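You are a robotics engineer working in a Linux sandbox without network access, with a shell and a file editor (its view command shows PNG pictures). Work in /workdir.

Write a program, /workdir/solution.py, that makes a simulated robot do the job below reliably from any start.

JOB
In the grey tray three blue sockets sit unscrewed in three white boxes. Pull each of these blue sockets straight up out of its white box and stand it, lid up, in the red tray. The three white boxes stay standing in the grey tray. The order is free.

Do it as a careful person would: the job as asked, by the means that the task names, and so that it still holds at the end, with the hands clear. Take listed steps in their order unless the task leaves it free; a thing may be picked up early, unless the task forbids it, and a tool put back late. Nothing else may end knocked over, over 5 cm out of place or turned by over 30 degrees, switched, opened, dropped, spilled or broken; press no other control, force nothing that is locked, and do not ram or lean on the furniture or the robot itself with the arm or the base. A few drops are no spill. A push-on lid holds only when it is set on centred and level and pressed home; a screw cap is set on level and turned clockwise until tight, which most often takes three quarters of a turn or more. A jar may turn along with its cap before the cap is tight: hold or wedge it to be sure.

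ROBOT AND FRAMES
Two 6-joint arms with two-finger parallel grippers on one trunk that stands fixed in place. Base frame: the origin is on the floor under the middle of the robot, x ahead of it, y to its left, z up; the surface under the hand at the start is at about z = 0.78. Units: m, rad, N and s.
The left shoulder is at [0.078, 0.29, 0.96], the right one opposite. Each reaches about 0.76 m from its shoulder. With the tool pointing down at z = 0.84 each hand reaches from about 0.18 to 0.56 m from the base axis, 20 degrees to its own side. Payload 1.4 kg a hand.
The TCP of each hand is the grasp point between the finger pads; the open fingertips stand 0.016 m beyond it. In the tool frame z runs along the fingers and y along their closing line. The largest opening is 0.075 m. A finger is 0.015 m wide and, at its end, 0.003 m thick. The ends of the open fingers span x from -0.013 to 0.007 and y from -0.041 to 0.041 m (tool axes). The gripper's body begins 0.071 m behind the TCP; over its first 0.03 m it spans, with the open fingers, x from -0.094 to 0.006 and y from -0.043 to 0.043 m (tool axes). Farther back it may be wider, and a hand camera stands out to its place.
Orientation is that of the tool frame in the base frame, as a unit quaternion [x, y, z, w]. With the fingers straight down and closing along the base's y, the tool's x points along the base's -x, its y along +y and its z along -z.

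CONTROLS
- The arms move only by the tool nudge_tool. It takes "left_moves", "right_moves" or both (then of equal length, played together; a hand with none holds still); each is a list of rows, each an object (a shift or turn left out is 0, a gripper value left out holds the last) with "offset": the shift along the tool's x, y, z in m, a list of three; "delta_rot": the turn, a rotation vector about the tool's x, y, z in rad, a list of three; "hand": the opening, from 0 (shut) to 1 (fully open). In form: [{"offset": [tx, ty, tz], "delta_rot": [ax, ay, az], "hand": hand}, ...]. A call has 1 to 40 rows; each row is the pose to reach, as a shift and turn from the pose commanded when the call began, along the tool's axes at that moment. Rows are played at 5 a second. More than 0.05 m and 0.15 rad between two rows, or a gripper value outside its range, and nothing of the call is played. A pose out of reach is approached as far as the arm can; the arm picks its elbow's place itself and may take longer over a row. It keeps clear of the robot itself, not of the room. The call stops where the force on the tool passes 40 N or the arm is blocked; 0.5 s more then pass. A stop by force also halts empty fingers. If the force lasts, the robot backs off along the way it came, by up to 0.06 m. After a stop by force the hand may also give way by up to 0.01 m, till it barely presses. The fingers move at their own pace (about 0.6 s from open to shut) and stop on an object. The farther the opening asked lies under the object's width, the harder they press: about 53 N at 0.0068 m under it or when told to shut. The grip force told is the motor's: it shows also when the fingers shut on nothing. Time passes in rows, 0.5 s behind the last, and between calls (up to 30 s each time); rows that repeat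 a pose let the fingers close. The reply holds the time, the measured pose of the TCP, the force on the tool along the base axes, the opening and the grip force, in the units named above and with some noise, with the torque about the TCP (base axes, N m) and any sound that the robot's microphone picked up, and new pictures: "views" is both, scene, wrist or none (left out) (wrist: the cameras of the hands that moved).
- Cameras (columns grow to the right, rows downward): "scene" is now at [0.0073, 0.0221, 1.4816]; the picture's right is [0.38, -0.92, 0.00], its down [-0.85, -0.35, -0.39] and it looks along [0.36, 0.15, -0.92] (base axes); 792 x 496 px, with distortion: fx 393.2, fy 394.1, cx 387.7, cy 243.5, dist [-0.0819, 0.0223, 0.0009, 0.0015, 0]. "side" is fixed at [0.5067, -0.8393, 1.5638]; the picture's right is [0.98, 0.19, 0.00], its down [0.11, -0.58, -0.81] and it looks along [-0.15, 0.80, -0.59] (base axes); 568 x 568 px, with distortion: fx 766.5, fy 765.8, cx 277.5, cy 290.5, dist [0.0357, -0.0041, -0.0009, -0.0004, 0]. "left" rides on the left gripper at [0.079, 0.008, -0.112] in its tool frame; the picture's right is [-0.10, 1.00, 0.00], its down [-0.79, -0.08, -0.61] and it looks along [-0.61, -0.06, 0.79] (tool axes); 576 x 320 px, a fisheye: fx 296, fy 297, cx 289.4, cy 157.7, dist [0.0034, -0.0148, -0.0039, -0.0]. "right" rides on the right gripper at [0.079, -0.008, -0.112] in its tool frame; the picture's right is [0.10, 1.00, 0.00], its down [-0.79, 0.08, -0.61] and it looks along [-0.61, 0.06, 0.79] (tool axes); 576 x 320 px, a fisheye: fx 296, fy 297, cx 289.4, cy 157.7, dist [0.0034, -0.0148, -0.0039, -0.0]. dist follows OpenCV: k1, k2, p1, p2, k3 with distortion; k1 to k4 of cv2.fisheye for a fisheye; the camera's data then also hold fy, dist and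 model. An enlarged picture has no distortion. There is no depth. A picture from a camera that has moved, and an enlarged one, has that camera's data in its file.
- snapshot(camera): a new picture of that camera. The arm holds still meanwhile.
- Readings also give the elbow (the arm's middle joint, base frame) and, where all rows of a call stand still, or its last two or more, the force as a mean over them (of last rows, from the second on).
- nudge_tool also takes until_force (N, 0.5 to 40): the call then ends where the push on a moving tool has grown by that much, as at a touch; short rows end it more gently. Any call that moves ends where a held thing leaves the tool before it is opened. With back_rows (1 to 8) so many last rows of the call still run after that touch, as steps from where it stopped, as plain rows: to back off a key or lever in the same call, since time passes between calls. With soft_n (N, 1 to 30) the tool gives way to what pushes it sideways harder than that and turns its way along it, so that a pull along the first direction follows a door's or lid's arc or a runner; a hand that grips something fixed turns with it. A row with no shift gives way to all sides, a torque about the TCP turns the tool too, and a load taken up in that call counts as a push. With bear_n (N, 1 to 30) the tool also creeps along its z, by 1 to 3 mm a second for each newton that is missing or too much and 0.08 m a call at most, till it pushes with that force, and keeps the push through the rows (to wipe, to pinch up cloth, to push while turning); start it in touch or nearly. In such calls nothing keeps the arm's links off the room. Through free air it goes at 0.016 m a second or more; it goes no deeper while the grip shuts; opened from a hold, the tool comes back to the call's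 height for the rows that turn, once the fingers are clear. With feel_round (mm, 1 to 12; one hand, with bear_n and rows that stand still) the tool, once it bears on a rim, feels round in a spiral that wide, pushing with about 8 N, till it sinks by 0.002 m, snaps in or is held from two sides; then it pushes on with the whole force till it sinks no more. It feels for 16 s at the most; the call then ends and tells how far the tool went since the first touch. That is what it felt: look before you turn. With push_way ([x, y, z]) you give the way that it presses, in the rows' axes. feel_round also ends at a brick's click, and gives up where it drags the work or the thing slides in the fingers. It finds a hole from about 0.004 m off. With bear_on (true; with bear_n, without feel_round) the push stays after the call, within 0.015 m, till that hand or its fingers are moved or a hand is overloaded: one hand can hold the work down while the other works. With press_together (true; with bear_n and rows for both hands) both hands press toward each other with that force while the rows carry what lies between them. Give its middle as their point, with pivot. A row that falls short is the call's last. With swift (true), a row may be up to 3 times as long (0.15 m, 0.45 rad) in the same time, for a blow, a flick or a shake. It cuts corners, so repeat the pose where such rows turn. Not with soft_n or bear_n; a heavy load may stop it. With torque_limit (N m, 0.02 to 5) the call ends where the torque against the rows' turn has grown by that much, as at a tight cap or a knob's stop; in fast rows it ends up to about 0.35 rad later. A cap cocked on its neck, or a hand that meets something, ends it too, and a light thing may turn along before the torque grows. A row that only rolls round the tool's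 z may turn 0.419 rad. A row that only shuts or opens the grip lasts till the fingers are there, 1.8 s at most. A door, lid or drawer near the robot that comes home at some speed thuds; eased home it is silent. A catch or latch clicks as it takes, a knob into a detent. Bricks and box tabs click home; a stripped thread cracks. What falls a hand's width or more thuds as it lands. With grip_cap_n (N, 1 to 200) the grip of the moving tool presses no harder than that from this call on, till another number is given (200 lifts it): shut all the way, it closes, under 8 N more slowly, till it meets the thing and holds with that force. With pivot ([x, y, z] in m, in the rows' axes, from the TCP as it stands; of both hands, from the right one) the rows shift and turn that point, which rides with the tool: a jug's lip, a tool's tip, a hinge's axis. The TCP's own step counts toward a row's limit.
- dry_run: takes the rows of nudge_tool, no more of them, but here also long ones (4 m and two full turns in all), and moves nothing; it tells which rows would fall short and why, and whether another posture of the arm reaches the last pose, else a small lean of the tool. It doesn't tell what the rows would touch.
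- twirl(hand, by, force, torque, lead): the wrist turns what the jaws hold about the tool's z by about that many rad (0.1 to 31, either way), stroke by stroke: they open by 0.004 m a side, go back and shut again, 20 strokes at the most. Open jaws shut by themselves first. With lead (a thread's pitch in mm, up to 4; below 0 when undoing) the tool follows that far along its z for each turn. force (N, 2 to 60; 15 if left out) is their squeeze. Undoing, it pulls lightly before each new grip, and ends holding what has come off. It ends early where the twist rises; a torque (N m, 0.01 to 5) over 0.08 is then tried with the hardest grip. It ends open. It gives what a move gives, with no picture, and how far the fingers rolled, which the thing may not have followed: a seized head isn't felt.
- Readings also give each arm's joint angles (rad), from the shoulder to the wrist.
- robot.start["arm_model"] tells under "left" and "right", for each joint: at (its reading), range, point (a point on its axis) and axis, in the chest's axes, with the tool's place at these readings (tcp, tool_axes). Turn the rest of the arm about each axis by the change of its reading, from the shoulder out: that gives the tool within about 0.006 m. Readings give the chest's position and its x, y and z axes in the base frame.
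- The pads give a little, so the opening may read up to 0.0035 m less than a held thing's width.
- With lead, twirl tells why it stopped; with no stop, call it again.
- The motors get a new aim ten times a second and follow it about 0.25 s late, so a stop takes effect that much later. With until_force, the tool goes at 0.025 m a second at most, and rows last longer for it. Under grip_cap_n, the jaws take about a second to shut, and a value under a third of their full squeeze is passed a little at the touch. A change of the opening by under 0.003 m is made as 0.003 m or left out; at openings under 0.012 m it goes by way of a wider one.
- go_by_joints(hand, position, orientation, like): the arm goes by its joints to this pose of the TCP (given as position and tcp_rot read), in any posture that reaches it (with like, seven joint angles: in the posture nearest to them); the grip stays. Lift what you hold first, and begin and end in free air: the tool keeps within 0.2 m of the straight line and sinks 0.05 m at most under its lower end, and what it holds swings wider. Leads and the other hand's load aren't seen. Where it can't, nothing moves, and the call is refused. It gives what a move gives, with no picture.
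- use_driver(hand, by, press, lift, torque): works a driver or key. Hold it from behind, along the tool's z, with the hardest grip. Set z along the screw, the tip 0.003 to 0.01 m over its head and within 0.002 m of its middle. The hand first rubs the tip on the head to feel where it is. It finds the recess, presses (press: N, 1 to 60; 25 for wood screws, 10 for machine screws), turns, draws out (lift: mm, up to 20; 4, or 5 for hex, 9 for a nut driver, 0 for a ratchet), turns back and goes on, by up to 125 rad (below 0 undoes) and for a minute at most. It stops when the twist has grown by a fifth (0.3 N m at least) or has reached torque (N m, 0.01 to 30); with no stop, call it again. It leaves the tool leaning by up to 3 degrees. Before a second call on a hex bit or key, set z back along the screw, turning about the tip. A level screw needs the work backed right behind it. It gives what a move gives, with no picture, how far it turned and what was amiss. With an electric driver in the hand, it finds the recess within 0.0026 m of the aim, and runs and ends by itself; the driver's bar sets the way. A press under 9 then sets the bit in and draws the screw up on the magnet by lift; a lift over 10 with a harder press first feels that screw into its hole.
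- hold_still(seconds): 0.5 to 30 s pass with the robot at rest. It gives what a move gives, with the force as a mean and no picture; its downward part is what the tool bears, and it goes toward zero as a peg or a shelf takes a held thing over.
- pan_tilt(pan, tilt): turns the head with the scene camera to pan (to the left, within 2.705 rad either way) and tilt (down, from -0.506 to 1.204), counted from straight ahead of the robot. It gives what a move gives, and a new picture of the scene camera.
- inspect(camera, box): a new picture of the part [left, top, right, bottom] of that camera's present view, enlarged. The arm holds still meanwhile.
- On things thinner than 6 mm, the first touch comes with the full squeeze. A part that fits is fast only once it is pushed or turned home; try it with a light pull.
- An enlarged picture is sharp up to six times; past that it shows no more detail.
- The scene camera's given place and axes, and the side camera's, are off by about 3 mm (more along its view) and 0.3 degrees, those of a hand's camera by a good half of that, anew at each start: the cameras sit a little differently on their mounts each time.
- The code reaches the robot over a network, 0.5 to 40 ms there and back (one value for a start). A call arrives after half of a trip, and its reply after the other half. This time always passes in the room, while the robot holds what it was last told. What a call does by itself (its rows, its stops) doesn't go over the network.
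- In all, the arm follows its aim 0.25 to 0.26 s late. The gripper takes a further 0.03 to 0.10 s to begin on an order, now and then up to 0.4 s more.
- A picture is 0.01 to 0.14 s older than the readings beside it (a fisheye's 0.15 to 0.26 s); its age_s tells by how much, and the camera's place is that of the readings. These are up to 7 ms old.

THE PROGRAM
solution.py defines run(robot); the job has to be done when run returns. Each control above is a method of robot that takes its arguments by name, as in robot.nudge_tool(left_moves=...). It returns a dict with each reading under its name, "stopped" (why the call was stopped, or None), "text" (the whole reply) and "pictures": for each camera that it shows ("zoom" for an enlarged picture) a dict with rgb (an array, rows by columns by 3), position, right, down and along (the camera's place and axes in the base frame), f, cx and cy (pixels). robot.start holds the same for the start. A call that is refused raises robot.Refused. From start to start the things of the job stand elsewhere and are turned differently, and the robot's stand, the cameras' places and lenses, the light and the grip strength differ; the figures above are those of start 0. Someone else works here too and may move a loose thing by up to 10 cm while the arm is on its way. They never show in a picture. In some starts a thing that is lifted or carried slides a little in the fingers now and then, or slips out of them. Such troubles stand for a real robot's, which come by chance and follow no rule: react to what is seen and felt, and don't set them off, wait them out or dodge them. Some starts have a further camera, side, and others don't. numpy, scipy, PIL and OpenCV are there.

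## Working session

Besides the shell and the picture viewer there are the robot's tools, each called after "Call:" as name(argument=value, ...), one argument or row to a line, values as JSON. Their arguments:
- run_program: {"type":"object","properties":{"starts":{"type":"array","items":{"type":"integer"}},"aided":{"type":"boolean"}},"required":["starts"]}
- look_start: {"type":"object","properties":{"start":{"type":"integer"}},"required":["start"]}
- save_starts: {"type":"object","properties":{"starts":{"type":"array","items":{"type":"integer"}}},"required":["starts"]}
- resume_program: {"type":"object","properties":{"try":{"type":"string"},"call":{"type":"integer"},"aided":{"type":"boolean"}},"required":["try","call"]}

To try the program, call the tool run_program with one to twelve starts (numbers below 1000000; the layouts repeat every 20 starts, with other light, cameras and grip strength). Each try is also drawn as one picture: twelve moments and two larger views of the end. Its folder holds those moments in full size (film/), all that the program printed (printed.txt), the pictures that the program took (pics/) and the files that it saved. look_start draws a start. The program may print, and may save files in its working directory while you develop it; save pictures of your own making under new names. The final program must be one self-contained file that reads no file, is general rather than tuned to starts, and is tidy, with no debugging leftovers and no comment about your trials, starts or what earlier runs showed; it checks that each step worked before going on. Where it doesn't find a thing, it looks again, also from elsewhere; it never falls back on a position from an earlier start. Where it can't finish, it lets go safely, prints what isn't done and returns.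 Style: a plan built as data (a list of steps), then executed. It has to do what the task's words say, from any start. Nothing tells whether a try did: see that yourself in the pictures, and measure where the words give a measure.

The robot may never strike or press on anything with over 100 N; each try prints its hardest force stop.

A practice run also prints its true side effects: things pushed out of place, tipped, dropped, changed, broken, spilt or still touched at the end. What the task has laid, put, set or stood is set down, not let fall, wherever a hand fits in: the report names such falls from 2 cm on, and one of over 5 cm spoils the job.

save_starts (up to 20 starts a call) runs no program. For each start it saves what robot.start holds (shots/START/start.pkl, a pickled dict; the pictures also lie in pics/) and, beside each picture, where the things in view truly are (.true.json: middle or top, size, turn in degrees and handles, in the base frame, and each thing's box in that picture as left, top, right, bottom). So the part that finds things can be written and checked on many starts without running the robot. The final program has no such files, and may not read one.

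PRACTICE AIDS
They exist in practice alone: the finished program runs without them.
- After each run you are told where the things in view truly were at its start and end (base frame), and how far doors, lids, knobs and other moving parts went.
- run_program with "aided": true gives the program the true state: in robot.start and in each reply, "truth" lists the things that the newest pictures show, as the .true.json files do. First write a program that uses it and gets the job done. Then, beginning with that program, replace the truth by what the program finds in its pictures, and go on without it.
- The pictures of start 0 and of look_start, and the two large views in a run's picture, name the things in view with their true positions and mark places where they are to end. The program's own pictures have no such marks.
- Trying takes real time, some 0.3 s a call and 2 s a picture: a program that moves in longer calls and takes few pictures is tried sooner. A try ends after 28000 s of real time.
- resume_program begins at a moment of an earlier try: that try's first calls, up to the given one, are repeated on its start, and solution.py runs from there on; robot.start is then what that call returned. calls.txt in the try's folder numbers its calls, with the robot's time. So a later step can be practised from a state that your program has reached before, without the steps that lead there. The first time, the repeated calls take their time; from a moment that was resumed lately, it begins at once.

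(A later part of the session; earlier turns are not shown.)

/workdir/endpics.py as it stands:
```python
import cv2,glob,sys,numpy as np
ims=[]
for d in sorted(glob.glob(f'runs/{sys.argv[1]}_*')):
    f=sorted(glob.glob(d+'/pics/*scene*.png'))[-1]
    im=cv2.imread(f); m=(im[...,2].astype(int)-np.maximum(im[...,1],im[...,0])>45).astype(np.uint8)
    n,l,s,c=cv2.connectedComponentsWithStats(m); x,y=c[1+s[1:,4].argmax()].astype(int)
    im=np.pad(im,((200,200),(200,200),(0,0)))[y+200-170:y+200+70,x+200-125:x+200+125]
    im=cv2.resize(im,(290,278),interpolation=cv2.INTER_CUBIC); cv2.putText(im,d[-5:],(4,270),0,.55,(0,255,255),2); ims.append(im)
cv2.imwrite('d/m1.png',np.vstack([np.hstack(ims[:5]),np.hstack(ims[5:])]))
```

View /workdir/d/m1.png

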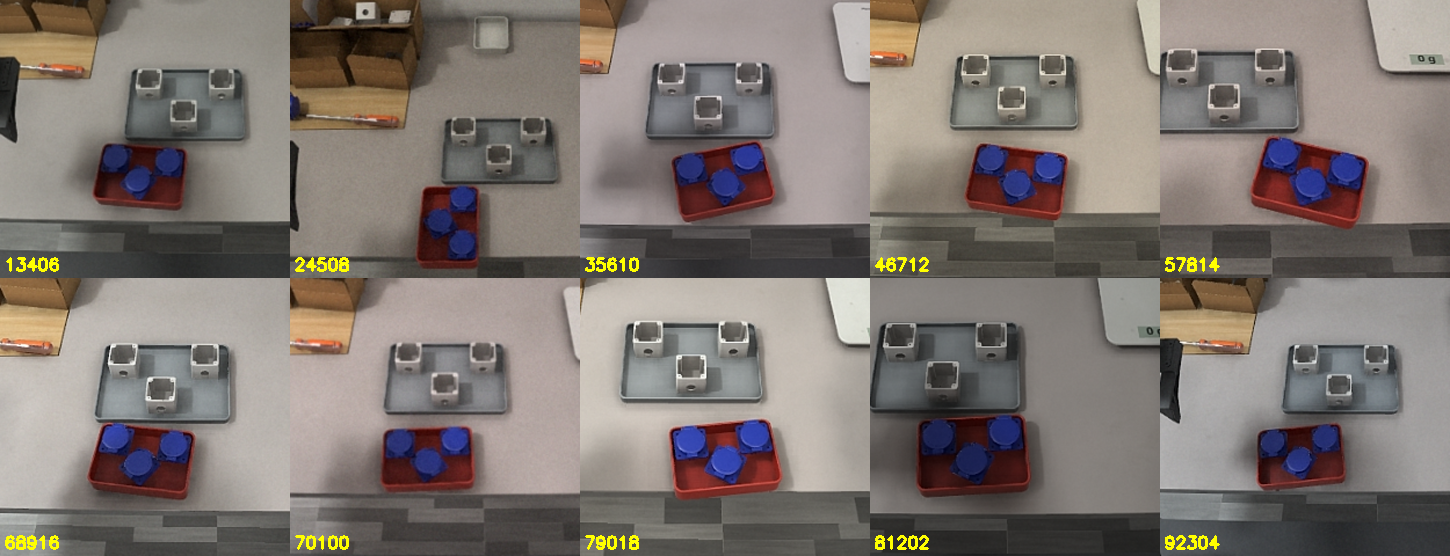

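Call:
run_program(
  starts=[80201,91303,12405,23507,34609,45711,56813,67915,78017,89119],
)

```text
start 80201: the program ran to its end; ended at 184 s after 117 calls; force stops 0; side effects: none; picture: runs/023_start80201/film.png
truly, at the start (base frame, m): lidded socket middle [0.489, 0.094, 0.819], turned -90.0 degrees; red reject tray top [0.355, 0.173, 0.783], turned 100.0 degrees; lidded socket middle [0.566, 0.013, 0.819], turned -90.0 degrees; lidded socket middle [0.566, 0.167, 0.819], turned -90.0 degrees; red reject tray middle [0.355, 0.173, 0.795], turned 100.0 degrees; socket lid middle [0.487, 0.094, 0.836], turned to -0.0 degrees (shut 0.0, open 115.0); socket lid middle [0.564, 0.167, 0.836], turned to -0.0 degrees (shut 0.0, open 115.0); socket box middle [0.488, 0.09, 0.804], turned -90.0 degrees; socket box middle [0.565, 0.165, 0.804], turned -90.0 degrees; grey parts tray middle [0.53, 0.09, 0.787], turned -90.0 degrees; socket lid middle [0.564, 0.013, 0.836], turned to -0.0 degrees (shut 0.0, open 115.0); socket box middle [0.565, 0.015, 0.804], turned -90.0 degrees; cross-head screwdriver middle [0.62, 0.434, 0.792], turned -96.0 degrees; gasket carton front flap middle [0.728, 0.373, 0.858], turned to 8.0 degrees (shut -90.0, open 8.0); gasket carton right flap middle [0.765, 0.301, 0.855], turned to 0.0 degrees (shut -90.0, open 0.0); parts scale tare button middle [0.589, -0.32, 0.799], slid to -0.0 (shut 0.0, open 0.002)
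truly, at the end (base frame, m): lidded socket middle [0.385, 0.13, 0.801], turned -80.0 degrees; red reject tray top [0.355, 0.173, 0.783], turned 100.0 degrees; lidded socket middle [0.338, 0.171, 0.801], turned -50.0 degrees; lidded socket middle [0.37, 0.225, 0.801], turned -81.0 degrees; socket lid middle [0.368, 0.225, 0.818], turned to -0.0 degrees (shut 0.0, open 115.0); socket lid middle [0.336, 0.169, 0.818], turned to -0.0 degrees (shut 0.0, open 115.0); red reject tray middle [0.355, 0.173, 0.795], turned 100.0 degrees; socket lid middle [0.383, 0.13, 0.818], turned to -0.0 degrees (shut 0.0, open 115.0); parts scale tare button middle [0.589, -0.32, 0.799], slid to -0.0 (shut 0.0, open 0.002); socket box middle [0.488, 0.091, 0.804], turned -90.0 degrees; socket box middle [0.565, 0.165, 0.804], turned -90.0 degrees; cross-head screwdriver middle [0.62, 0.434, 0.792], turned -96.0 degrees; grey parts tray middle [0.53, 0.09, 0.787], turned -90.0 degrees; parts scale middle [0.675, -0.265, 0.789], turned -90.0 degrees; bin for finished sockets middle [0.68, -0.455, 0.842], turned -90.0 degrees
truly, parts that move: socket lid turns from 0 (shut) to 115 (open) degrees: -0 at the start, -0 to -0 on the way, -0 at the end; socket lid turns from 0 (shut) to 115 (open) degrees: -0 at the start, -0 to -0 on the way, -0 at the end; socket lid turns from 0 (shut) to 115 (open) degrees: -0 at the start, -0 to -0 on the way, -0 at the end; gasket carton front flap turns from -90 (shut) to 8 (open) degrees: 8 at the start, 8 to 8 on the way, 8 at the end; gasket carton right flap turns from -90 (shut) to 0 (open) degrees: 0 at the start, 0 to 0 on the way, 0 at the end; parts scale tare button slides from 0 (shut) to 2 (open) mm: -0 at the start, -0 to -0 on the way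, -0 at the end; socket lid turns from 0 (shut) to 115 (open) degrees: -0 at the start, -0 to -0 on the way, -0 at the end; socket lid turns from 0 (shut) to 115 (open) degrees: -0 at the start, -0 to -0 on the way, -0 at the end
Done: the 3 sockets stand in the red tray.

start 91303: the program ran to its end; ended at 175 s after 116 calls; force stops 0; side effects: none; picture: runs/023_start91303/film.png
truly, at the start (base frame, m): lidded socket middle [0.439, -0.006, 0.819], turned -90.0 degrees; red reject tray top [0.303, -0.047, 0.783], turned -73.0 degrees; lidded socket middle [0.516, -0.087, 0.819], turned -90.0 degrees; lidded socket middle [0.516, 0.067, 0.819], turned -90.0 degrees; socket lid middle [0.437, -0.006, 0.836], turned to -0.0 degrees (shut 0.0, open 115.0); socket box middle [0.438, -0.01, 0.804], turned -90.0 degrees; red reject tray middle [0.303, -0.047, 0.795], turned -73.0 degrees; socket lid middle [0.514, 0.067, 0.836], turned to -0.0 degrees (shut 0.0, open 115.0); socket box middle [0.515, 0.065, 0.804], turned -90.0 degrees; grey parts tray middle [0.48, -0.01, 0.787], turned -90.0 degrees; socket lid middle [0.514, -0.087, 0.836], turned to -0.0 degrees (shut 0.0, open 115.0); socket box middle [0.515, -0.085, 0.804], turned -90.0 degrees; cross-head screwdriver middle [0.57, 0.334, 0.792], turned -96.0 degrees; gasket carton front flap middle [0.678, 0.273, 0.858], turned to 8.0 degrees (shut -90.0, open 8.0); parts scale tare button middle [0.539, -0.42, 0.799], slid to -0.0 (shut 0.0, open 0.002); gasket carton right flap middle [0.715, 0.201, 0.855], turned to 0.0 degrees (shut -90.0, open 0.0)
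truly, at the end (base frame, m): lidded socket middle [0.34, -0.087, 0.801], turned -72.0 degrees; red reject tray top [0.303, -0.047, 0.783], turned -73.0 degrees; lidded socket middle [0.288, -0.053, 0.801], turned -42.0 degrees; lidded socket middle [0.312, 0.006, 0.801], turned -73.0 degrees; socket lid middle [0.338, -0.088, 0.818], turned to -0.0 degrees (shut 0.0, open 115.0); socket lid middle [0.287, -0.054, 0.818], turned to -0.0 degrees (shut 0.0, open 115.0); parts scale tare button middle [0.539, -0.42, 0.799], slid to -0.0 (shut 0.0, open 0.002); red reject tray middle [0.303, -0.047, 0.795], turned -73.0 degrees; cross-head screwdriver middle [0.57, 0.334, 0.792], turned -96.0 degrees; socket lid middle [0.31, 0.005, 0.818], turned to -0.0 degrees (shut 0.0, open 115.0); socket box middle [0.515, -0.085, 0.804], turned -90.0 degrees; parts scale middle [0.625, -0.365, 0.789], turned -90.0 degrees; socket box middle [0.438, -0.01, 0.804], turned -90.0 degrees; socket box middle [0.515, 0.065, 0.804], turned -90.0 degrees; socket lid middle [0.601, 0.462, 0.805], turned to -0.0 degrees (shut 0.0, open 115.0); lidded socket middle [0.599, 0.479, 0.805], turned -105.0 degrees
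truly, parts that move: socket lid turns from 0 (shut) to 115 (open) degrees: -0 at the start, -0 to -0 on the way, -0 at the end; socket lid turns from 0 (shut) to 115 (open) degrees: -0 at the start, -0 to -0 on the way, -0 at the end; socket lid turns from 0 (shut) to 115 (open) degrees: -0 at the start, -0 to -0 on the way, -0 at the end; gasket carton front flap turns from -90 (shut) to 8 (open) degrees: 8 at the start, 8 to 8 on the way, 8 at the end; parts scale tare button slides from 0 (shut) to 2 (open) mm: -0 at the start, -0 to -0 on the way, -0 at the end; gasket carton right flap turns from -90 (shut) to 0 (open) degrees: 0 at the start, 0 to 0 on the way, 0 at the end; socket lid turns from 0 (shut) to 115 (open) degrees: -0 at the start, -0 to -0 on the way, -0 at the end; socket lid turns from 0 (shut) to 115 (open) degrees: -0 at the start, -0 to -0 on the way, -0 at the end
Done: the 3 sockets stand in the red tray.

start 12405: the program ran to its end; ended at 197 s after 126 calls; force stops 0; side effects: none; picture: runs/023_start12405/film.png
truly, at the start (base frame, m): lidded socket middle [0.539, 0.094, 0.819], turned -90.0 degrees; red reject tray top [0.382, -0.023, 0.783], turned 86.0 degrees; lidded socket middle [0.616, 0.013, 0.819], turned -90.0 degrees; lidded socket middle [0.616, 0.167, 0.819], turned -90.0 degrees; red reject tray middle [0.382, -0.023, 0.795], turned 86.0 degrees; socket lid middle [0.537, 0.094, 0.836], turned to -0.0 degrees (shut 0.0, open 115.0); socket box middle [0.538, 0.09, 0.804], turned -90.0 degrees; socket lid middle [0.614, 0.167, 0.836], turned to -0.0 degrees (shut 0.0, open 115.0); grey parts tray middle [0.58, 0.09, 0.787], turned -90.0 degrees; socket box middle [0.615, 0.165,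 0.804], turned -90.0 degrees; socket lid middle [0.614, 0.013, 0.836], turned to -0.0 degrees (shut 0.0, open 115.0); socket box middle [0.615, 0.015, 0.804], turned -90.0 degrees
truly, at the end (base frame, m): lidded socket middle [0.409, 0.023, 0.801], turned -95.0 degrees; red reject tray top [0.382, -0.023, 0.783], turned 86.0 degrees; lidded socket middle [0.403, -0.074, 0.801], turned -94.0 degrees; lidded socket middle [0.365, -0.022, 0.801], turned -124.0 degrees; socket lid middle [0.401, -0.074, 0.818], turned to -0.0 degrees (shut 0.0, open 115.0); socket lid middle [0.363, -0.021, 0.818], turned to -0.0 degrees (shut 0.0, open 115.0); socket lid middle [0.407, 0.023, 0.818], turned to -0.0 degrees (shut 0.0, open 115.0); red reject tray middle [0.382, -0.023, 0.795], turned 86.0 degrees; socket box middle [0.538, 0.091, 0.804], turned -90.0 degrees; parts scale tare button middle [0.639, -0.32, 0.799], slid to -0.0 (shut 0.0, open 0.002); socket box middle [0.615, 0.165, 0.804], turned -90.0 degrees; cross-head screwdriver middle [0.67, 0.434, 0.792], turned -96.0 degrees; grey parts tray middle [0.58, 0.09, 0.787], turned -90.0 degrees
truly, parts that move: socket lid turns from 0 (shut) to 115 (open) degrees: -0 at the start, -0 to -0 on the way, -0 at the end; socket lid turns from 0 (shut) to 115 (open) degrees: -0 at the start, -0 to -0 on the way, -0 at the end; socket lid turns from 0 (shut) to 115 (open) degrees: -0 at the start, -0 to -0 on the way, -0 at the end; parts scale tare button slides from 0 (shut) to 2 (open) mm: -0 at the start, -0 to -0 on the way, -0 at the end; gasket carton right flap turns from -90 (shut) to 0 (open) degrees: 0 at the start, 0 to 0 on the way, 0 at the end; gasket carton front flap turns from -90 (shut) to 8 (open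) degrees: 8 at the start, 8 to 8 on the way, 8 at the end; socket lid turns from 0 (shut) to 115 (open) degrees: -0 at the start, -0 to -0 on the way, -0 at the end; socket lid turns from 0 (shut) to 115 (open) degrees: -0 at the start, -0 to -0 on the way, -0 at the end
Done: the 3 sockets stand in the red tray.

start 23507: the program ran to its end; ended at 180 s after 114 calls; force stops 0; side effects: none; picture: runs/023_start23507/film.png
truly, at the start (base frame, m): lidded socket middle [0.489, 0.044, 0.819], turned -90.0 degrees; red reject tray top [0.328, 0.024, 0.783], turned -88.0 degrees; lidded socket middle [0.566, -0.037, 0.819], turned -90.0 degrees; lidded socket middle [0.566, 0.117, 0.819], turned -90.0 degrees; red reject tray middle [0.328, 0.024, 0.795], turned -88.0 degrees; socket lid middle [0.487, 0.044, 0.836], turned to -0.0 degrees (shut 0.0, open 115.0); socket box middle [0.488, 0.04, 0.804], turned -90.0 degrees; socket lid middle [0.564, 0.117, 0.836], turned to -0.0 degrees (shut 0.0, open 115.0); grey parts tray middle [0.53, 0.04, 0.787], turned -90.0 degrees; socket box middle [0.565, 0.115, 0.804], turned -90.0 degrees; socket lid middle [0.564, -0.037, 0.836], turned to -0.0 degrees (shut 0.0, open 115.0); socket box middle [0.565, -0.035, 0.804], turned -90.0 degrees; cross-head screwdriver middle [0.62, 0.384, 0.792], turned -96.0 degrees
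truly, at the end (base frame, m): lidded socket middle [0.353, -0.024, 0.801], turned -89.0 degrees; red reject tray top [0.328, 0.024, 0.783], turned -88.0 degrees; lidded socket middle [0.313, 0.022, 0.801], turned -56.0 degrees; lidded socket middle [0.35, 0.073, 0.801], turned -89.0 degrees; socket lid middle [0.348, 0.073, 0.818], turned to -0.0 degrees (shut 0.0, open 115.0); parts scale tare button middle [0.589, -0.37, 0.799], slid to -0.0 (shut 0.0, open 0.002); socket lid middle [0.311, 0.021, 0.818], turned to -0.0 degrees (shut 0.0, open 115.0); socket lid middle [0.351, -0.024, 0.818], turned to -0.0 degrees (shut 0.0, open 115.0); red reject tray middle [0.328, 0.024, 0.795], turned -88.0 degrees; cross-head screwdriver middle [0.62, 0.384, 0.792], turned -96.0 degrees; socket box middle [0.565, 0.115, 0.804], turned -90.0 degrees; socket box middle [0.487, 0.041, 0.804], turned -89.0 degrees; parts scale middle [0.675, -0.315, 0.789], turned -90.0 degrees; grey parts tray middle [0.53, 0.04, 0.787], turned -90.0 degrees; socket box middle [0.565, -0.035, 0.804], turned -90.0 degrees; socket lid middle [0.651, 0.512, 0.805], turned to -0.0 degrees (shut 0.0, open 115.0)
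truly, parts that move: socket lid turns from 0 (shut) to 115 (open) degrees: -0 at the start, -0 to -0 on the way, -0 at the end; socket lid turns from 0 (shut) to 115 (open) degrees: -0 at the start, -0 to -0 on the way, -0 at the end; socket lid turns from 0 (shut) to 115 (open) degrees: -0 at the start, -0 to -0 on the way, -0 at the end; socket lid turns from 0 (shut) to 115 (open) degrees: -0 at the start, -0 to -0 on the way, -0 at the end; parts scale tare button slides from 0 (shut) to 2 (open) mm: -0 at the start, -0 to -0 on the way, -0 at the end; gasket carton right flap turns from -90 (shut) to 0 (open) degrees: 0 at the start, 0 to 0 on the way, 0 at the end; gasket carton front flap turns from -90 (shut) to 8 (open) degrees: 8 at the start, 8 to 8 on the way, 8 at the end; socket lid turns from 0 (shut) to 115 (open) degrees: -0 at the start, -0 to -0 on the way, -0 at the end
Done: the 3 sockets stand in the red tray.

start 34609: the program ran to its end; ended at 179 s after 115 calls; force stops 0; side effects: none; picture: runs/023_start34609/film.png
truly, at the start (base frame, m): lidded socket middle [0.489, -0.006, 0.819], turned -90.0 degrees; red reject tray top [0.355, 0.03, 0.783], turned -77.0 degrees; lidded socket middle [0.566, -0.087, 0.819], turned -90.0 degrees; lidded socket middle [0.566, 0.067, 0.819], turned -90.0 degrees; red reject tray middle [0.355, 0.03, 0.795], turned -77.0 degrees; socket lid middle [0.487, -0.006, 0.836], turned to -0.0 degrees (shut 0.0, open 115.0); socket box middle [0.488, -0.01, 0.804], turned -90.0 degrees; socket lid middle [0.564, -0.087, 0.836], turned to -0.0 degrees (shut 0.0, open 115.0); socket box middle [0.565, -0.085, 0.804], turned -90.0 degrees; grey parts tray middle [0.53, -0.01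, 0.787], turned -90.0 degrees; socket lid middle [0.564, 0.067, 0.836], turned to -0.0 degrees (shut 0.0, open 115.0); socket box middle [0.565, 0.065, 0.804], turned -90.0 degrees; cross-head screwdriver middle [0.62, 0.334, 0.792], turned -96.0 degrees; parts scale tare button middle [0.589, -0.42, 0.799], slid to -0.0 (shut 0.0, open 0.002)
truly, at the end (base frame, m): lidded socket middle [0.389, -0.012, 0.801], turned -76.0 degrees; red reject tray top [0.355, 0.03, 0.783], turned -77.0 degrees; lidded socket middle [0.34, 0.025, 0.801], turned -42.0 degrees; lidded socket middle [0.366, 0.083, 0.801], turned -77.0 degrees; socket lid middle [0.364, 0.083, 0.818], turned to -0.0 degrees (shut 0.0, open 115.0); socket lid middle [0.339, 0.024, 0.818], turned to -0.0 degrees (shut 0.0, open 115.0); socket lid middle [0.387, -0.012, 0.818], turned to -0.0 degrees (shut 0.0, open 115.0); parts scale tare button middle [0.589, -0.42, 0.799], slid to -0.0 (shut 0.0, open 0.002); red reject tray middle [0.355, 0.03, 0.795], turned -77.0 degrees; cross-head screwdriver middle [0.62, 0.334, 0.792], turned -96.0 degrees; socket box middle [0.565, -0.085, 0.804], turned -90.0 degrees; socket box middle [0.488, -0.01, 0.804], turned -90.0 degrees; parts scale middle [0.675, -0.365, 0.789], turned -90.0 degrees; grey parts tray middle [0.53, -0.01, 0.787], turned -90.0 degrees; socket box middle [0.565, 0.065, 0.804], turned -90.0 degrees; socket lid middle [0.651, 0.462, 0.805], turned to -0.0 degrees (shut 0.0, open 115.0)
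truly, parts that move: socket lid turns from 0 (shut) to 115 (open) degrees: -0 at the start, -0 to -0 on the way, -0 at the end; socket lid turns from 0 (shut) to 115 (open) degrees: -0 at the start, -0 to -0 on the way, -0 at the end; socket lid turns from 0 (shut) to 115 (open) degrees: -0 at the start, -0 to -0 on the way, -0 at the end; parts scale tare button slides from 0 (shut) to 2 (open) mm: -0 at the start, -0 to -0 on the way, -0 at the end; socket lid turns from 0 (shut) to 115 (open) degrees: -0 at the start, -0 to -0 on the way, -0 at the end; gasket carton right flap turns from -90 (shut) to 0 (open) degrees: 0 at the start, 0 to 0 on the way, 0 at the end; gasket carton front flap turns from -90 (shut) to 8 (open) degrees: 8 at the start, 8 to 8 on the way, 8 at the end; socket lid turns from 0 (shut) to 115 (open) degrees: -0 at the start, -0 to -0 on the way, -0 at the end
Done: the 3 sockets stand in the red tray.

start 45711: the program ran to its end; ended at 173 s after 111 calls; force stops 0; side effects: none; picture: runs/023_start45711/film.png
truly, at the start (base frame, m): lidded socket middle [0.439, 0.044, 0.819], turned -90.0 degrees; red reject tray top [0.298, -0.017, 0.783], turned 72.0 degrees; lidded socket middle [0.516, -0.037, 0.819], turned -90.0 degrees; lidded socket middle [0.516, 0.117, 0.819], turned -90.0 degrees; socket lid middle [0.437, 0.044, 0.836], turned to -0.0 degrees (shut 0.0, open 115.0); socket box middle [0.438, 0.04, 0.804], turned -90.0 degrees; red reject tray middle [0.298, -0.017, 0.795], turned 72.0 degrees; socket lid middle [0.514, 0.117, 0.836], turned to -0.0 degrees (shut 0.0, open 115.0); socket box middle [0.515, 0.115, 0.804], turned -90.0 degrees; grey parts tray middle [0.48, 0.04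, 0.787], turned -90.0 degrees; socket lid middle [0.514, -0.037, 0.836], turned to -0.0 degrees (shut 0.0, open 115.0); socket box middle [0.515, -0.035, 0.804], turned -90.0 degrees; cross-head screwdriver middle [0.57, 0.384, 0.792], turned -96.0 degrees; gasket carton front flap middle [0.678, 0.323, 0.858], turned to 8.0 degrees (shut -90.0, open 8.0); gasket carton right flap middle [0.715, 0.251, 0.855], turned to 0.0 degrees (shut -90.0, open 0.0); parts scale tare button middle [0.539, -0.37, 0.799], slid to -0.0 (shut 0.0, open 0.002)
truly, at the end (base frame, m): lidded socket middle [0.335, 0.022, 0.801], turned -109.0 degrees; red reject tray top [0.298, -0.017, 0.783], turned 72.0 degrees; lidded socket middle [0.282, -0.014, 0.801], turned -75.0 degrees; lidded socket middle [0.304, -0.071, 0.801], turned -109.0 degrees; socket lid middle [0.302, -0.071, 0.818], turned to -0.0 degrees (shut 0.0, open 115.0); parts scale tare button middle [0.539, -0.37, 0.799], slid to -0.0 (shut 0.0, open 0.002); cross-head screwdriver middle [0.57, 0.384, 0.792], turned -96.0 degrees; socket lid middle [0.333, 0.023, 0.818], turned to -0.0 degrees (shut 0.0, open 115.0); socket lid middle [0.28, -0.014, 0.818], turned to -0.0 degrees (shut 0.0, open 115.0); socket box middle [0.515, 0.115, 0.804], turned -90.0 degrees; red reject tray middle [0.298, -0.017, 0.795], turned 72.0 degrees; socket box middle [0.438, 0.04, 0.804], turned -90.0 degrees; parts scale middle [0.625, -0.315, 0.789], turned -90.0 degrees; grey parts tray middle [0.48, 0.04, 0.787], turned -90.0 degrees; socket lid middle [0.601, 0.512, 0.805], turned to -0.0 degrees (shut 0.0, open 115.0); socket box middle [0.515, -0.035, 0.804], turned -90.0 degrees
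truly, parts that move: socket lid turns from 0 (shut) to 115 (open) degrees: -0 at the start, -0 to -0 on the way, -0 at the end; socket lid turns from 0 (shut) to 115 (open) degrees: -0 at the start, -0 to -0 on the way, -0 at the end; socket lid turns from 0 (shut) to 115 (open) degrees: -0 at the start, -0 to -0 on the way, -0 at the end; gasket carton front flap turns from -90 (shut) to 8 (open) degrees: 8 at the start, 8 to 8 on the way, 8 at the end; gasket carton right flap turns from -90 (shut) to 0 (open) degrees: 0 at the start, 0 to 0 on the way, 0 at the end; parts scale tare button slides from 0 (shut) to 2 (open) mm: -0 at the start, -0 to -0 on the way, -0 at the end; socket lid turns from 0 (shut) to 115 (open) degrees: -0 at the start, -0 to -0 on the way, -0 at the end; socket lid turns from 0 (shut) to 115 (open) degrees: -0 at the start, -0 to -0 on the way, -0 at the end
Done: the 3 sockets stand in the red tray.

start 56813: the program ran to its end; ended at 169 s after 110 calls; force stops 0; side effects: none; picture: runs/023_start56813/film.png
truly, at the start (base frame, m): lidded socket middle [0.439, 0.044, 0.819], turned -90.0 degrees; red reject tray top [0.297, 0.079, 0.783], turned -105.0 degrees; lidded socket middle [0.516, -0.037, 0.819], turned -90.0 degrees; lidded socket middle [0.516, 0.117, 0.819], turned -90.0 degrees; red reject tray middle [0.297, 0.079, 0.795], turned -105.0 degrees; socket lid middle [0.437, 0.044, 0.836], turned to -0.0 degrees (shut 0.0, open 115.0); socket lid middle [0.514, -0.037, 0.836], turned to -0.0 degrees (shut 0.0, open 115.0); socket box middle [0.438, 0.04, 0.804], turned -90.0 degrees; socket box middle [0.515, -0.035, 0.804], turned -90.0 degrees; socket lid middle [0.514, 0.117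, 0.836], turned to -0.0 degrees (shut 0.0, open 115.0); grey parts tray middle [0.48, 0.04, 0.787], turned -90.0 degrees; socket box middle [0.515, 0.115, 0.804], turned -90.0 degrees; parts scale tare button middle [0.539, -0.37, 0.799], slid to -0.0 (shut 0.0, open 0.002); cross-head screwdriver middle [0.57, 0.384, 0.792], turned -96.0 degrees; parts scale middle [0.625, -0.315, 0.789], turned -90.0 degrees; gasket carton front flap middle [0.678, 0.323, 0.858], turned to 8.0 degrees (shut -90.0, open 8.0)
truly, at the end (base frame, m): lidded socket middle [0.332, 0.12, 0.801], turned -106.0 degrees; red reject tray top [0.297, 0.079, 0.783], turned -105.0 degrees; lidded socket middle [0.307, 0.025, 0.801], turned -105.0 degrees; lidded socket middle [0.281, 0.083, 0.801], turned -137.0 degrees; socket lid middle [0.33, 0.121, 0.818], turned to -0.0 degrees (shut 0.0, open 115.0); socket lid middle [0.28, 0.084, 0.818], turned to -0.0 degrees (shut 0.0, open 115.0); parts scale tare button middle [0.539, -0.37, 0.799], slid to -0.0 (shut 0.0, open 0.002); red reject tray middle [0.297, 0.079, 0.795], turned -105.0 degrees; cross-head screwdriver middle [0.57, 0.384, 0.792], turned -96.0 degrees; socket lid middle [0.305, 0.026, 0.818], turned to -0.0 degrees (shut 0.0, open 115.0); socket box middle [0.515, 0.115, 0.804], turned -90.0 degrees; socket box middle [0.438, 0.04, 0.804], turned -90.0 degrees; parts scale middle [0.625, -0.315, 0.789], turned -90.0 degrees; socket lid middle [0.601, 0.512, 0.805], turned to -0.0 degrees (shut 0.0, open 115.0); lidded socket middle [0.599, 0.529, 0.805], turned -105.0 degrees; socket box middle [0.515, -0.035, 0.804], turned -90.0 degrees
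truly, parts that move: socket lid turns from 0 (shut) to 115 (open) degrees: -0 at the start, -0 to -0 on the way, -0 at the end; socket lid turns from 0 (shut) to 115 (open) degrees: -0 at the start, -0 to -0 on the way, -0 at the end; socket lid turns from 0 (shut) to 115 (open) degrees: -0 at the start, -0 to -0 on the way, -0 at the end; parts scale tare button slides from 0 (shut) to 2 (open) mm: -0 at the start, -0 to -0 on the way, -0 at the end; gasket carton front flap turns from -90 (shut) to 8 (open) degrees: 8 at the start, 8 to 8 on the way, 8 at the end; socket lid turns from 0 (shut) to 115 (open) degrees: -0 at the start, -0 to -0 on the way, -0 at the end; gasket carton right flap turns from -90 (shut) to 0 (open) degrees: 0 at the start, 0 to 0 on the way, 0 at the end; socket lid turns from 0 (shut) to 115 (open) degrees: -0 at the start, -0 to -0 on the way, -0 at the end
Done: the 3 sockets stand in the red tray.

start 67915: the program ran to its end; ended at 187 s after 117 calls; force stops 0; side effects: none; picture: runs/023_start67915/film.png
truly, at the start (base frame, m): lidded socket middle [0.539, 0.094, 0.819], turned -90.0 degrees; red reject tray top [0.393, 0.102, 0.783], turned -82.0 degrees; lidded socket middle [0.616, 0.013, 0.819], turned -90.0 degrees; lidded socket middle [0.616, 0.167, 0.819], turned -90.0 degrees; red reject tray middle [0.393, 0.102, 0.795], turned -82.0 degrees; socket lid middle [0.537, 0.094, 0.836], turned to -0.0 degrees (shut 0.0, open 115.0); socket box middle [0.538, 0.09, 0.804], turned -90.0 degrees; socket lid middle [0.614, 0.167, 0.836], turned to -0.0 degrees (shut 0.0, open 115.0); socket box middle [0.615, 0.165, 0.804], turned -90.0 degrees; grey parts tray middle [0.58, 0.09,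 0.787], turned -90.0 degrees; socket lid middle [0.614, 0.013, 0.836], turned to -0.0 degrees (shut 0.0, open 115.0); socket box middle [0.615, 0.015, 0.804], turned -90.0 degrees; cross-head screwdriver middle [0.67, 0.434, 0.792], turned -96.0 degrees
truly, at the end (base frame, m): lidded socket middle [0.423, 0.057, 0.801], turned -82.0 degrees; red reject tray top [0.393, 0.102, 0.783], turned -82.0 degrees; lidded socket middle [0.409, 0.153, 0.801], turned -82.0 degrees; lidded socket middle [0.376, 0.1, 0.801], turned -112.0 degrees; socket lid middle [0.407, 0.152, 0.818], turned to -0.0 degrees (shut 0.0, open 115.0); socket lid middle [0.374, 0.101, 0.818], turned to -0.0 degrees (shut 0.0, open 115.0); red reject tray middle [0.393, 0.102, 0.795], turned -82.0 degrees; socket lid middle [0.421, 0.057, 0.818], turned to -0.0 degrees (shut 0.0, open 115.0); socket box middle [0.538, 0.091, 0.804], turned -90.0 degrees; parts scale tare button middle [0.639, -0.32, 0.799], slid to -0.0 (shut 0.0, open 0.002); socket box middle [0.615, 0.165, 0.804], turned -90.0 degrees; cross-head screwdriver middle [0.67, 0.434, 0.792], turned -96.0 degrees; grey parts tray middle [0.58, 0.09, 0.787], turned -90.0 degrees
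truly, parts that move: socket lid turns from 0 (shut) to 115 (open) degrees: -0 at the start, -0 to -0 on the way, -0 at the end; socket lid turns from 0 (shut) to 115 (open) degrees: -0 at the start, -0 to -0 on the way, -0 at the end; socket lid turns from 0 (shut) to 115 (open) degrees: -0 at the start, -0 to -0 on the way, -0 at the end; parts scale tare button slides from 0 (shut) to 2 (open) mm: -0 at the start, -0 to -0 on the way, -0 at the end; gasket carton right flap turns from -90 (shut) to 0 (open) degrees: 0 at the start, 0 to 0 on the way, 0 at the end; gasket carton front flap turns from -90 (shut) to 8 (open) degrees: 8 at the start, 8 to 8 on the way, 8 at the end; socket lid turns from 0 (shut) to 115 (open) degrees: -0 at the start, -0 to -0 on the way, -0 at the end; socket lid turns from 0 (shut) to 115 (open) degrees: -0 at the start, -0 to -0 on the way, -0 at the end
Done: the 3 sockets stand in the red tray.

start 78017: the program ran to its end; ended at 179 s after 113 calls; force stops 0; side effects: none; picture: runs/023_start78017/film.png
truly, at the start (base frame, m): lidded socket middle [0.439, -0.006, 0.819], turned -90.0 degrees; red reject tray top [0.289, 0.085, 0.783], turned -79.0 degrees; lidded socket middle [0.516, -0.087, 0.819], turned -90.0 degrees; lidded socket middle [0.516, 0.067, 0.819], turned -90.0 degrees; red reject tray middle [0.289, 0.085, 0.795], turned -79.0 degrees; socket lid middle [0.437, -0.006, 0.836], turned to -0.0 degrees (shut 0.0, open 115.0); socket box middle [0.438, -0.01, 0.804], turned -90.0 degrees; socket lid middle [0.514, 0.067, 0.836], turned to -0.0 degrees (shut 0.0, open 115.0); socket box middle [0.515, 0.065, 0.804], turned -90.0 degrees; grey parts tray middle [0.48, -0.01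, 0.787], turned -90.0 degrees; socket lid middle [0.514, -0.087, 0.836], turned to -0.0 degrees (shut 0.0, open 115.0); socket box middle [0.515, -0.085, 0.804], turned -90.0 degrees; cross-head screwdriver middle [0.57, 0.334, 0.792], turned -96.0 degrees; gasket carton front flap middle [0.678, 0.273, 0.858], turned to 8.0 degrees (shut -90.0, open 8.0); parts scale tare button middle [0.539, -0.42, 0.799], slid to -0.0 (shut 0.0, open 0.002); gasket carton right flap middle [0.715, 0.201, 0.855], turned to 0.0 degrees (shut -90.0, open 0.0)
truly, at the end (base frame, m): lidded socket middle [0.321, 0.04, 0.801], turned -79.0 degrees; red reject tray top [0.289, 0.085, 0.783], turned -79.0 degrees; lidded socket middle [0.305, 0.138, 0.801], turned -79.0 degrees; lidded socket middle [0.274, 0.084, 0.801], turned -116.0 degrees; socket lid middle [0.303, 0.137, 0.818], turned to -0.0 degrees (shut 0.0, open 115.0); socket lid middle [0.272, 0.085, 0.818], turned to -0.0 degrees (shut 0.0, open 115.0); parts scale tare button middle [0.539, -0.42, 0.799], slid to -0.0 (shut 0.0, open 0.002); red reject tray middle [0.289, 0.085, 0.795], turned -79.0 degrees; cross-head screwdriver middle [0.57, 0.334, 0.792], turned -96.0 degrees; socket lid middle [0.319, 0.04, 0.818], turned to -0.0 degrees (shut 0.0, open 115.0); screw middle [0.581, 0.474, 0.786], turned -96.0 degrees; socket lid middle [0.601, 0.462, 0.805], turned to -0.0 degrees (shut 0.0, open 115.0); gasket middle [0.6, 0.474, 0.805], turned -99.0 degrees; lidded socket middle [0.599, 0.479, 0.805], turned -105.0 degrees; socket with one screw standing middle [0.6, 0.495, 0.805], turned -100.0 degrees; parts scale middle [0.625, -0.365, 0.789], turned -90.0 degrees
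truly, parts that move: socket lid turns from 0 (shut) to 115 (open) degrees: -0 at the start, -0 to -0 on the way, -0 at the end; socket lid turns from 0 (shut) to 115 (open) degrees: -0 at the start, -0 to -0 on the way, -0 at the end; socket lid turns from 0 (shut) to 115 (open) degrees: -0 at the start, -0 to -0 on the way, -0 at the end; gasket carton front flap turns from -90 (shut) to 8 (open) degrees: 8 at the start, 8 to 8 on the way, 8 at the end; parts scale tare button slides from 0 (shut) to 2 (open) mm: -0 at the start, -0 to -0 on the way, -0 at the end; gasket carton right flap turns from -90 (shut) to 0 (open) degrees: 0 at the start, 0 to 0 on the way, 0 at the end; socket lid turns from 0 (shut) to 115 (open) degrees: -0 at the start, -0 to -0 on the way, -0 at the end; socket lid turns from 0 (shut) to 115 (open) degrees: -0 at the start, -0 to -0 on the way, -0 at the end
Done: the 3 sockets stand in the red tray.

start 89119: the program ran to its end; ended at 195 s after 121 calls; force stops 0; side effects: none; picture: runs/023_start89119/film.png
truly, at the start (base frame, m): lidded socket middle [0.539, -0.006, 0.819], turned -90.0 degrees; red reject tray top [0.403, -0.081, 0.783], turned 110.0 degrees; lidded socket middle [0.616, -0.087, 0.819], turned -90.0 degrees; lidded socket middle [0.616, 0.067, 0.819], turned -90.0 degrees; red reject tray middle [0.403, -0.081, 0.795], turned 110.0 degrees; socket lid middle [0.537, -0.006, 0.836], turned to -0.0 degrees (shut 0.0, open 115.0); socket box middle [0.538, -0.01, 0.804], turned -90.0 degrees; socket lid middle [0.614, 0.067, 0.836], turned to -0.0 degrees (shut 0.0, open 115.0); grey parts tray middle [0.58, -0.01, 0.787], turned -90.0 degrees; socket box middle [0.615,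 0.065, 0.804], turned -90.0 degrees; socket lid middle [0.614, -0.087, 0.836], turned to -0.0 degrees (shut 0.0, open 115.0); socket box middle [0.615, -0.085, 0.804], turned -90.0 degrees; cross-head screwdriver middle [0.67, 0.334, 0.792], turned -96.0 degrees
truly, at the end (base frame, m): lidded socket middle [0.443, -0.12, 0.801], turned -69.0 degrees; red reject tray top [0.403, -0.081, 0.783], turned 110.0 degrees; lidded socket middle [0.409, -0.027, 0.801], turned -70.0 degrees; lidded socket middle [0.387, -0.086, 0.801], turned -102.0 degrees; socket lid middle [0.441, -0.12, 0.818], turned to -0.0 degrees (shut 0.0, open 115.0); socket lid middle [0.385, -0.086, 0.818], turned to -0.0 degrees (shut 0.0, open 115.0); red reject tray middle [0.403, -0.081, 0.795], turned 110.0 degrees; socket lid middle [0.407, -0.028, 0.818], turned to -0.0 degrees (shut 0.0, open 115.0); parts scale tare button middle [0.639, -0.42, 0.799], slid to -0.0 (shut 0.0, open 0.002); cross-head screwdriver middle [0.67, 0.334, 0.792], turned -96.0 degrees; socket box middle [0.538, -0.01, 0.804], turned -90.0 degrees; socket box middle [0.615, -0.085, 0.804], turned -90.0 degrees
truly, parts that move: socket lid turns from 0 (shut) to 115 (open) degrees: -0 at the start, -0 to -0 on the way, -0 at the end; socket lid turns from 0 (shut) to 115 (open) degrees: -0 at the start, -0 to -0 on the way, -0 at the end; socket lid turns from 0 (shut) to 115 (open) degrees: -0 at the start, -0 to -0 on the way, -0 at the end; parts scale tare button slides from 0 (shut) to 2 (open) mm: -0 at the start, -0 to -0 on the way, -0 at the end; gasket carton right flap turns from -90 (shut) to 0 (open) degrees: 0 at the start, 0 to 0 on the way, 0 at the end; gasket carton front flap turns from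 -90 (shut) to 8 (open) degrees: 8 at the start, 8 to 8 on the way, 8 at the end; socket lid turns from 0 (shut) to 115 (open) degrees: -0 at the start, -0 to -0 on the way, -0 at the end; socket lid turns from 0 (shut) to 115 (open) degrees: -0 at the start, -0 to -0 on the way, -0 at the end
Done: the 3 sockets stand in the red tray.
```

```bash
cd /workdir; python endpics.py 023; cmp solution.py good_v2.py && cmp solution.py runs/023_start89119/solution.py && echo same
```

```text
same
```

View /workdir/d/m1.png

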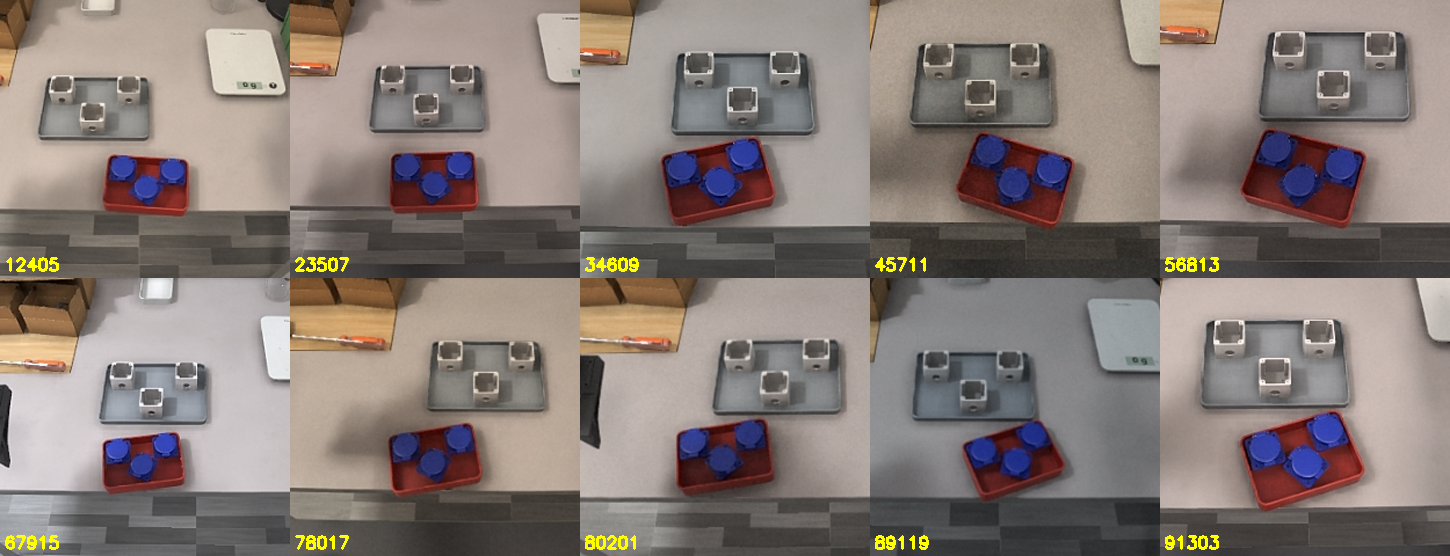

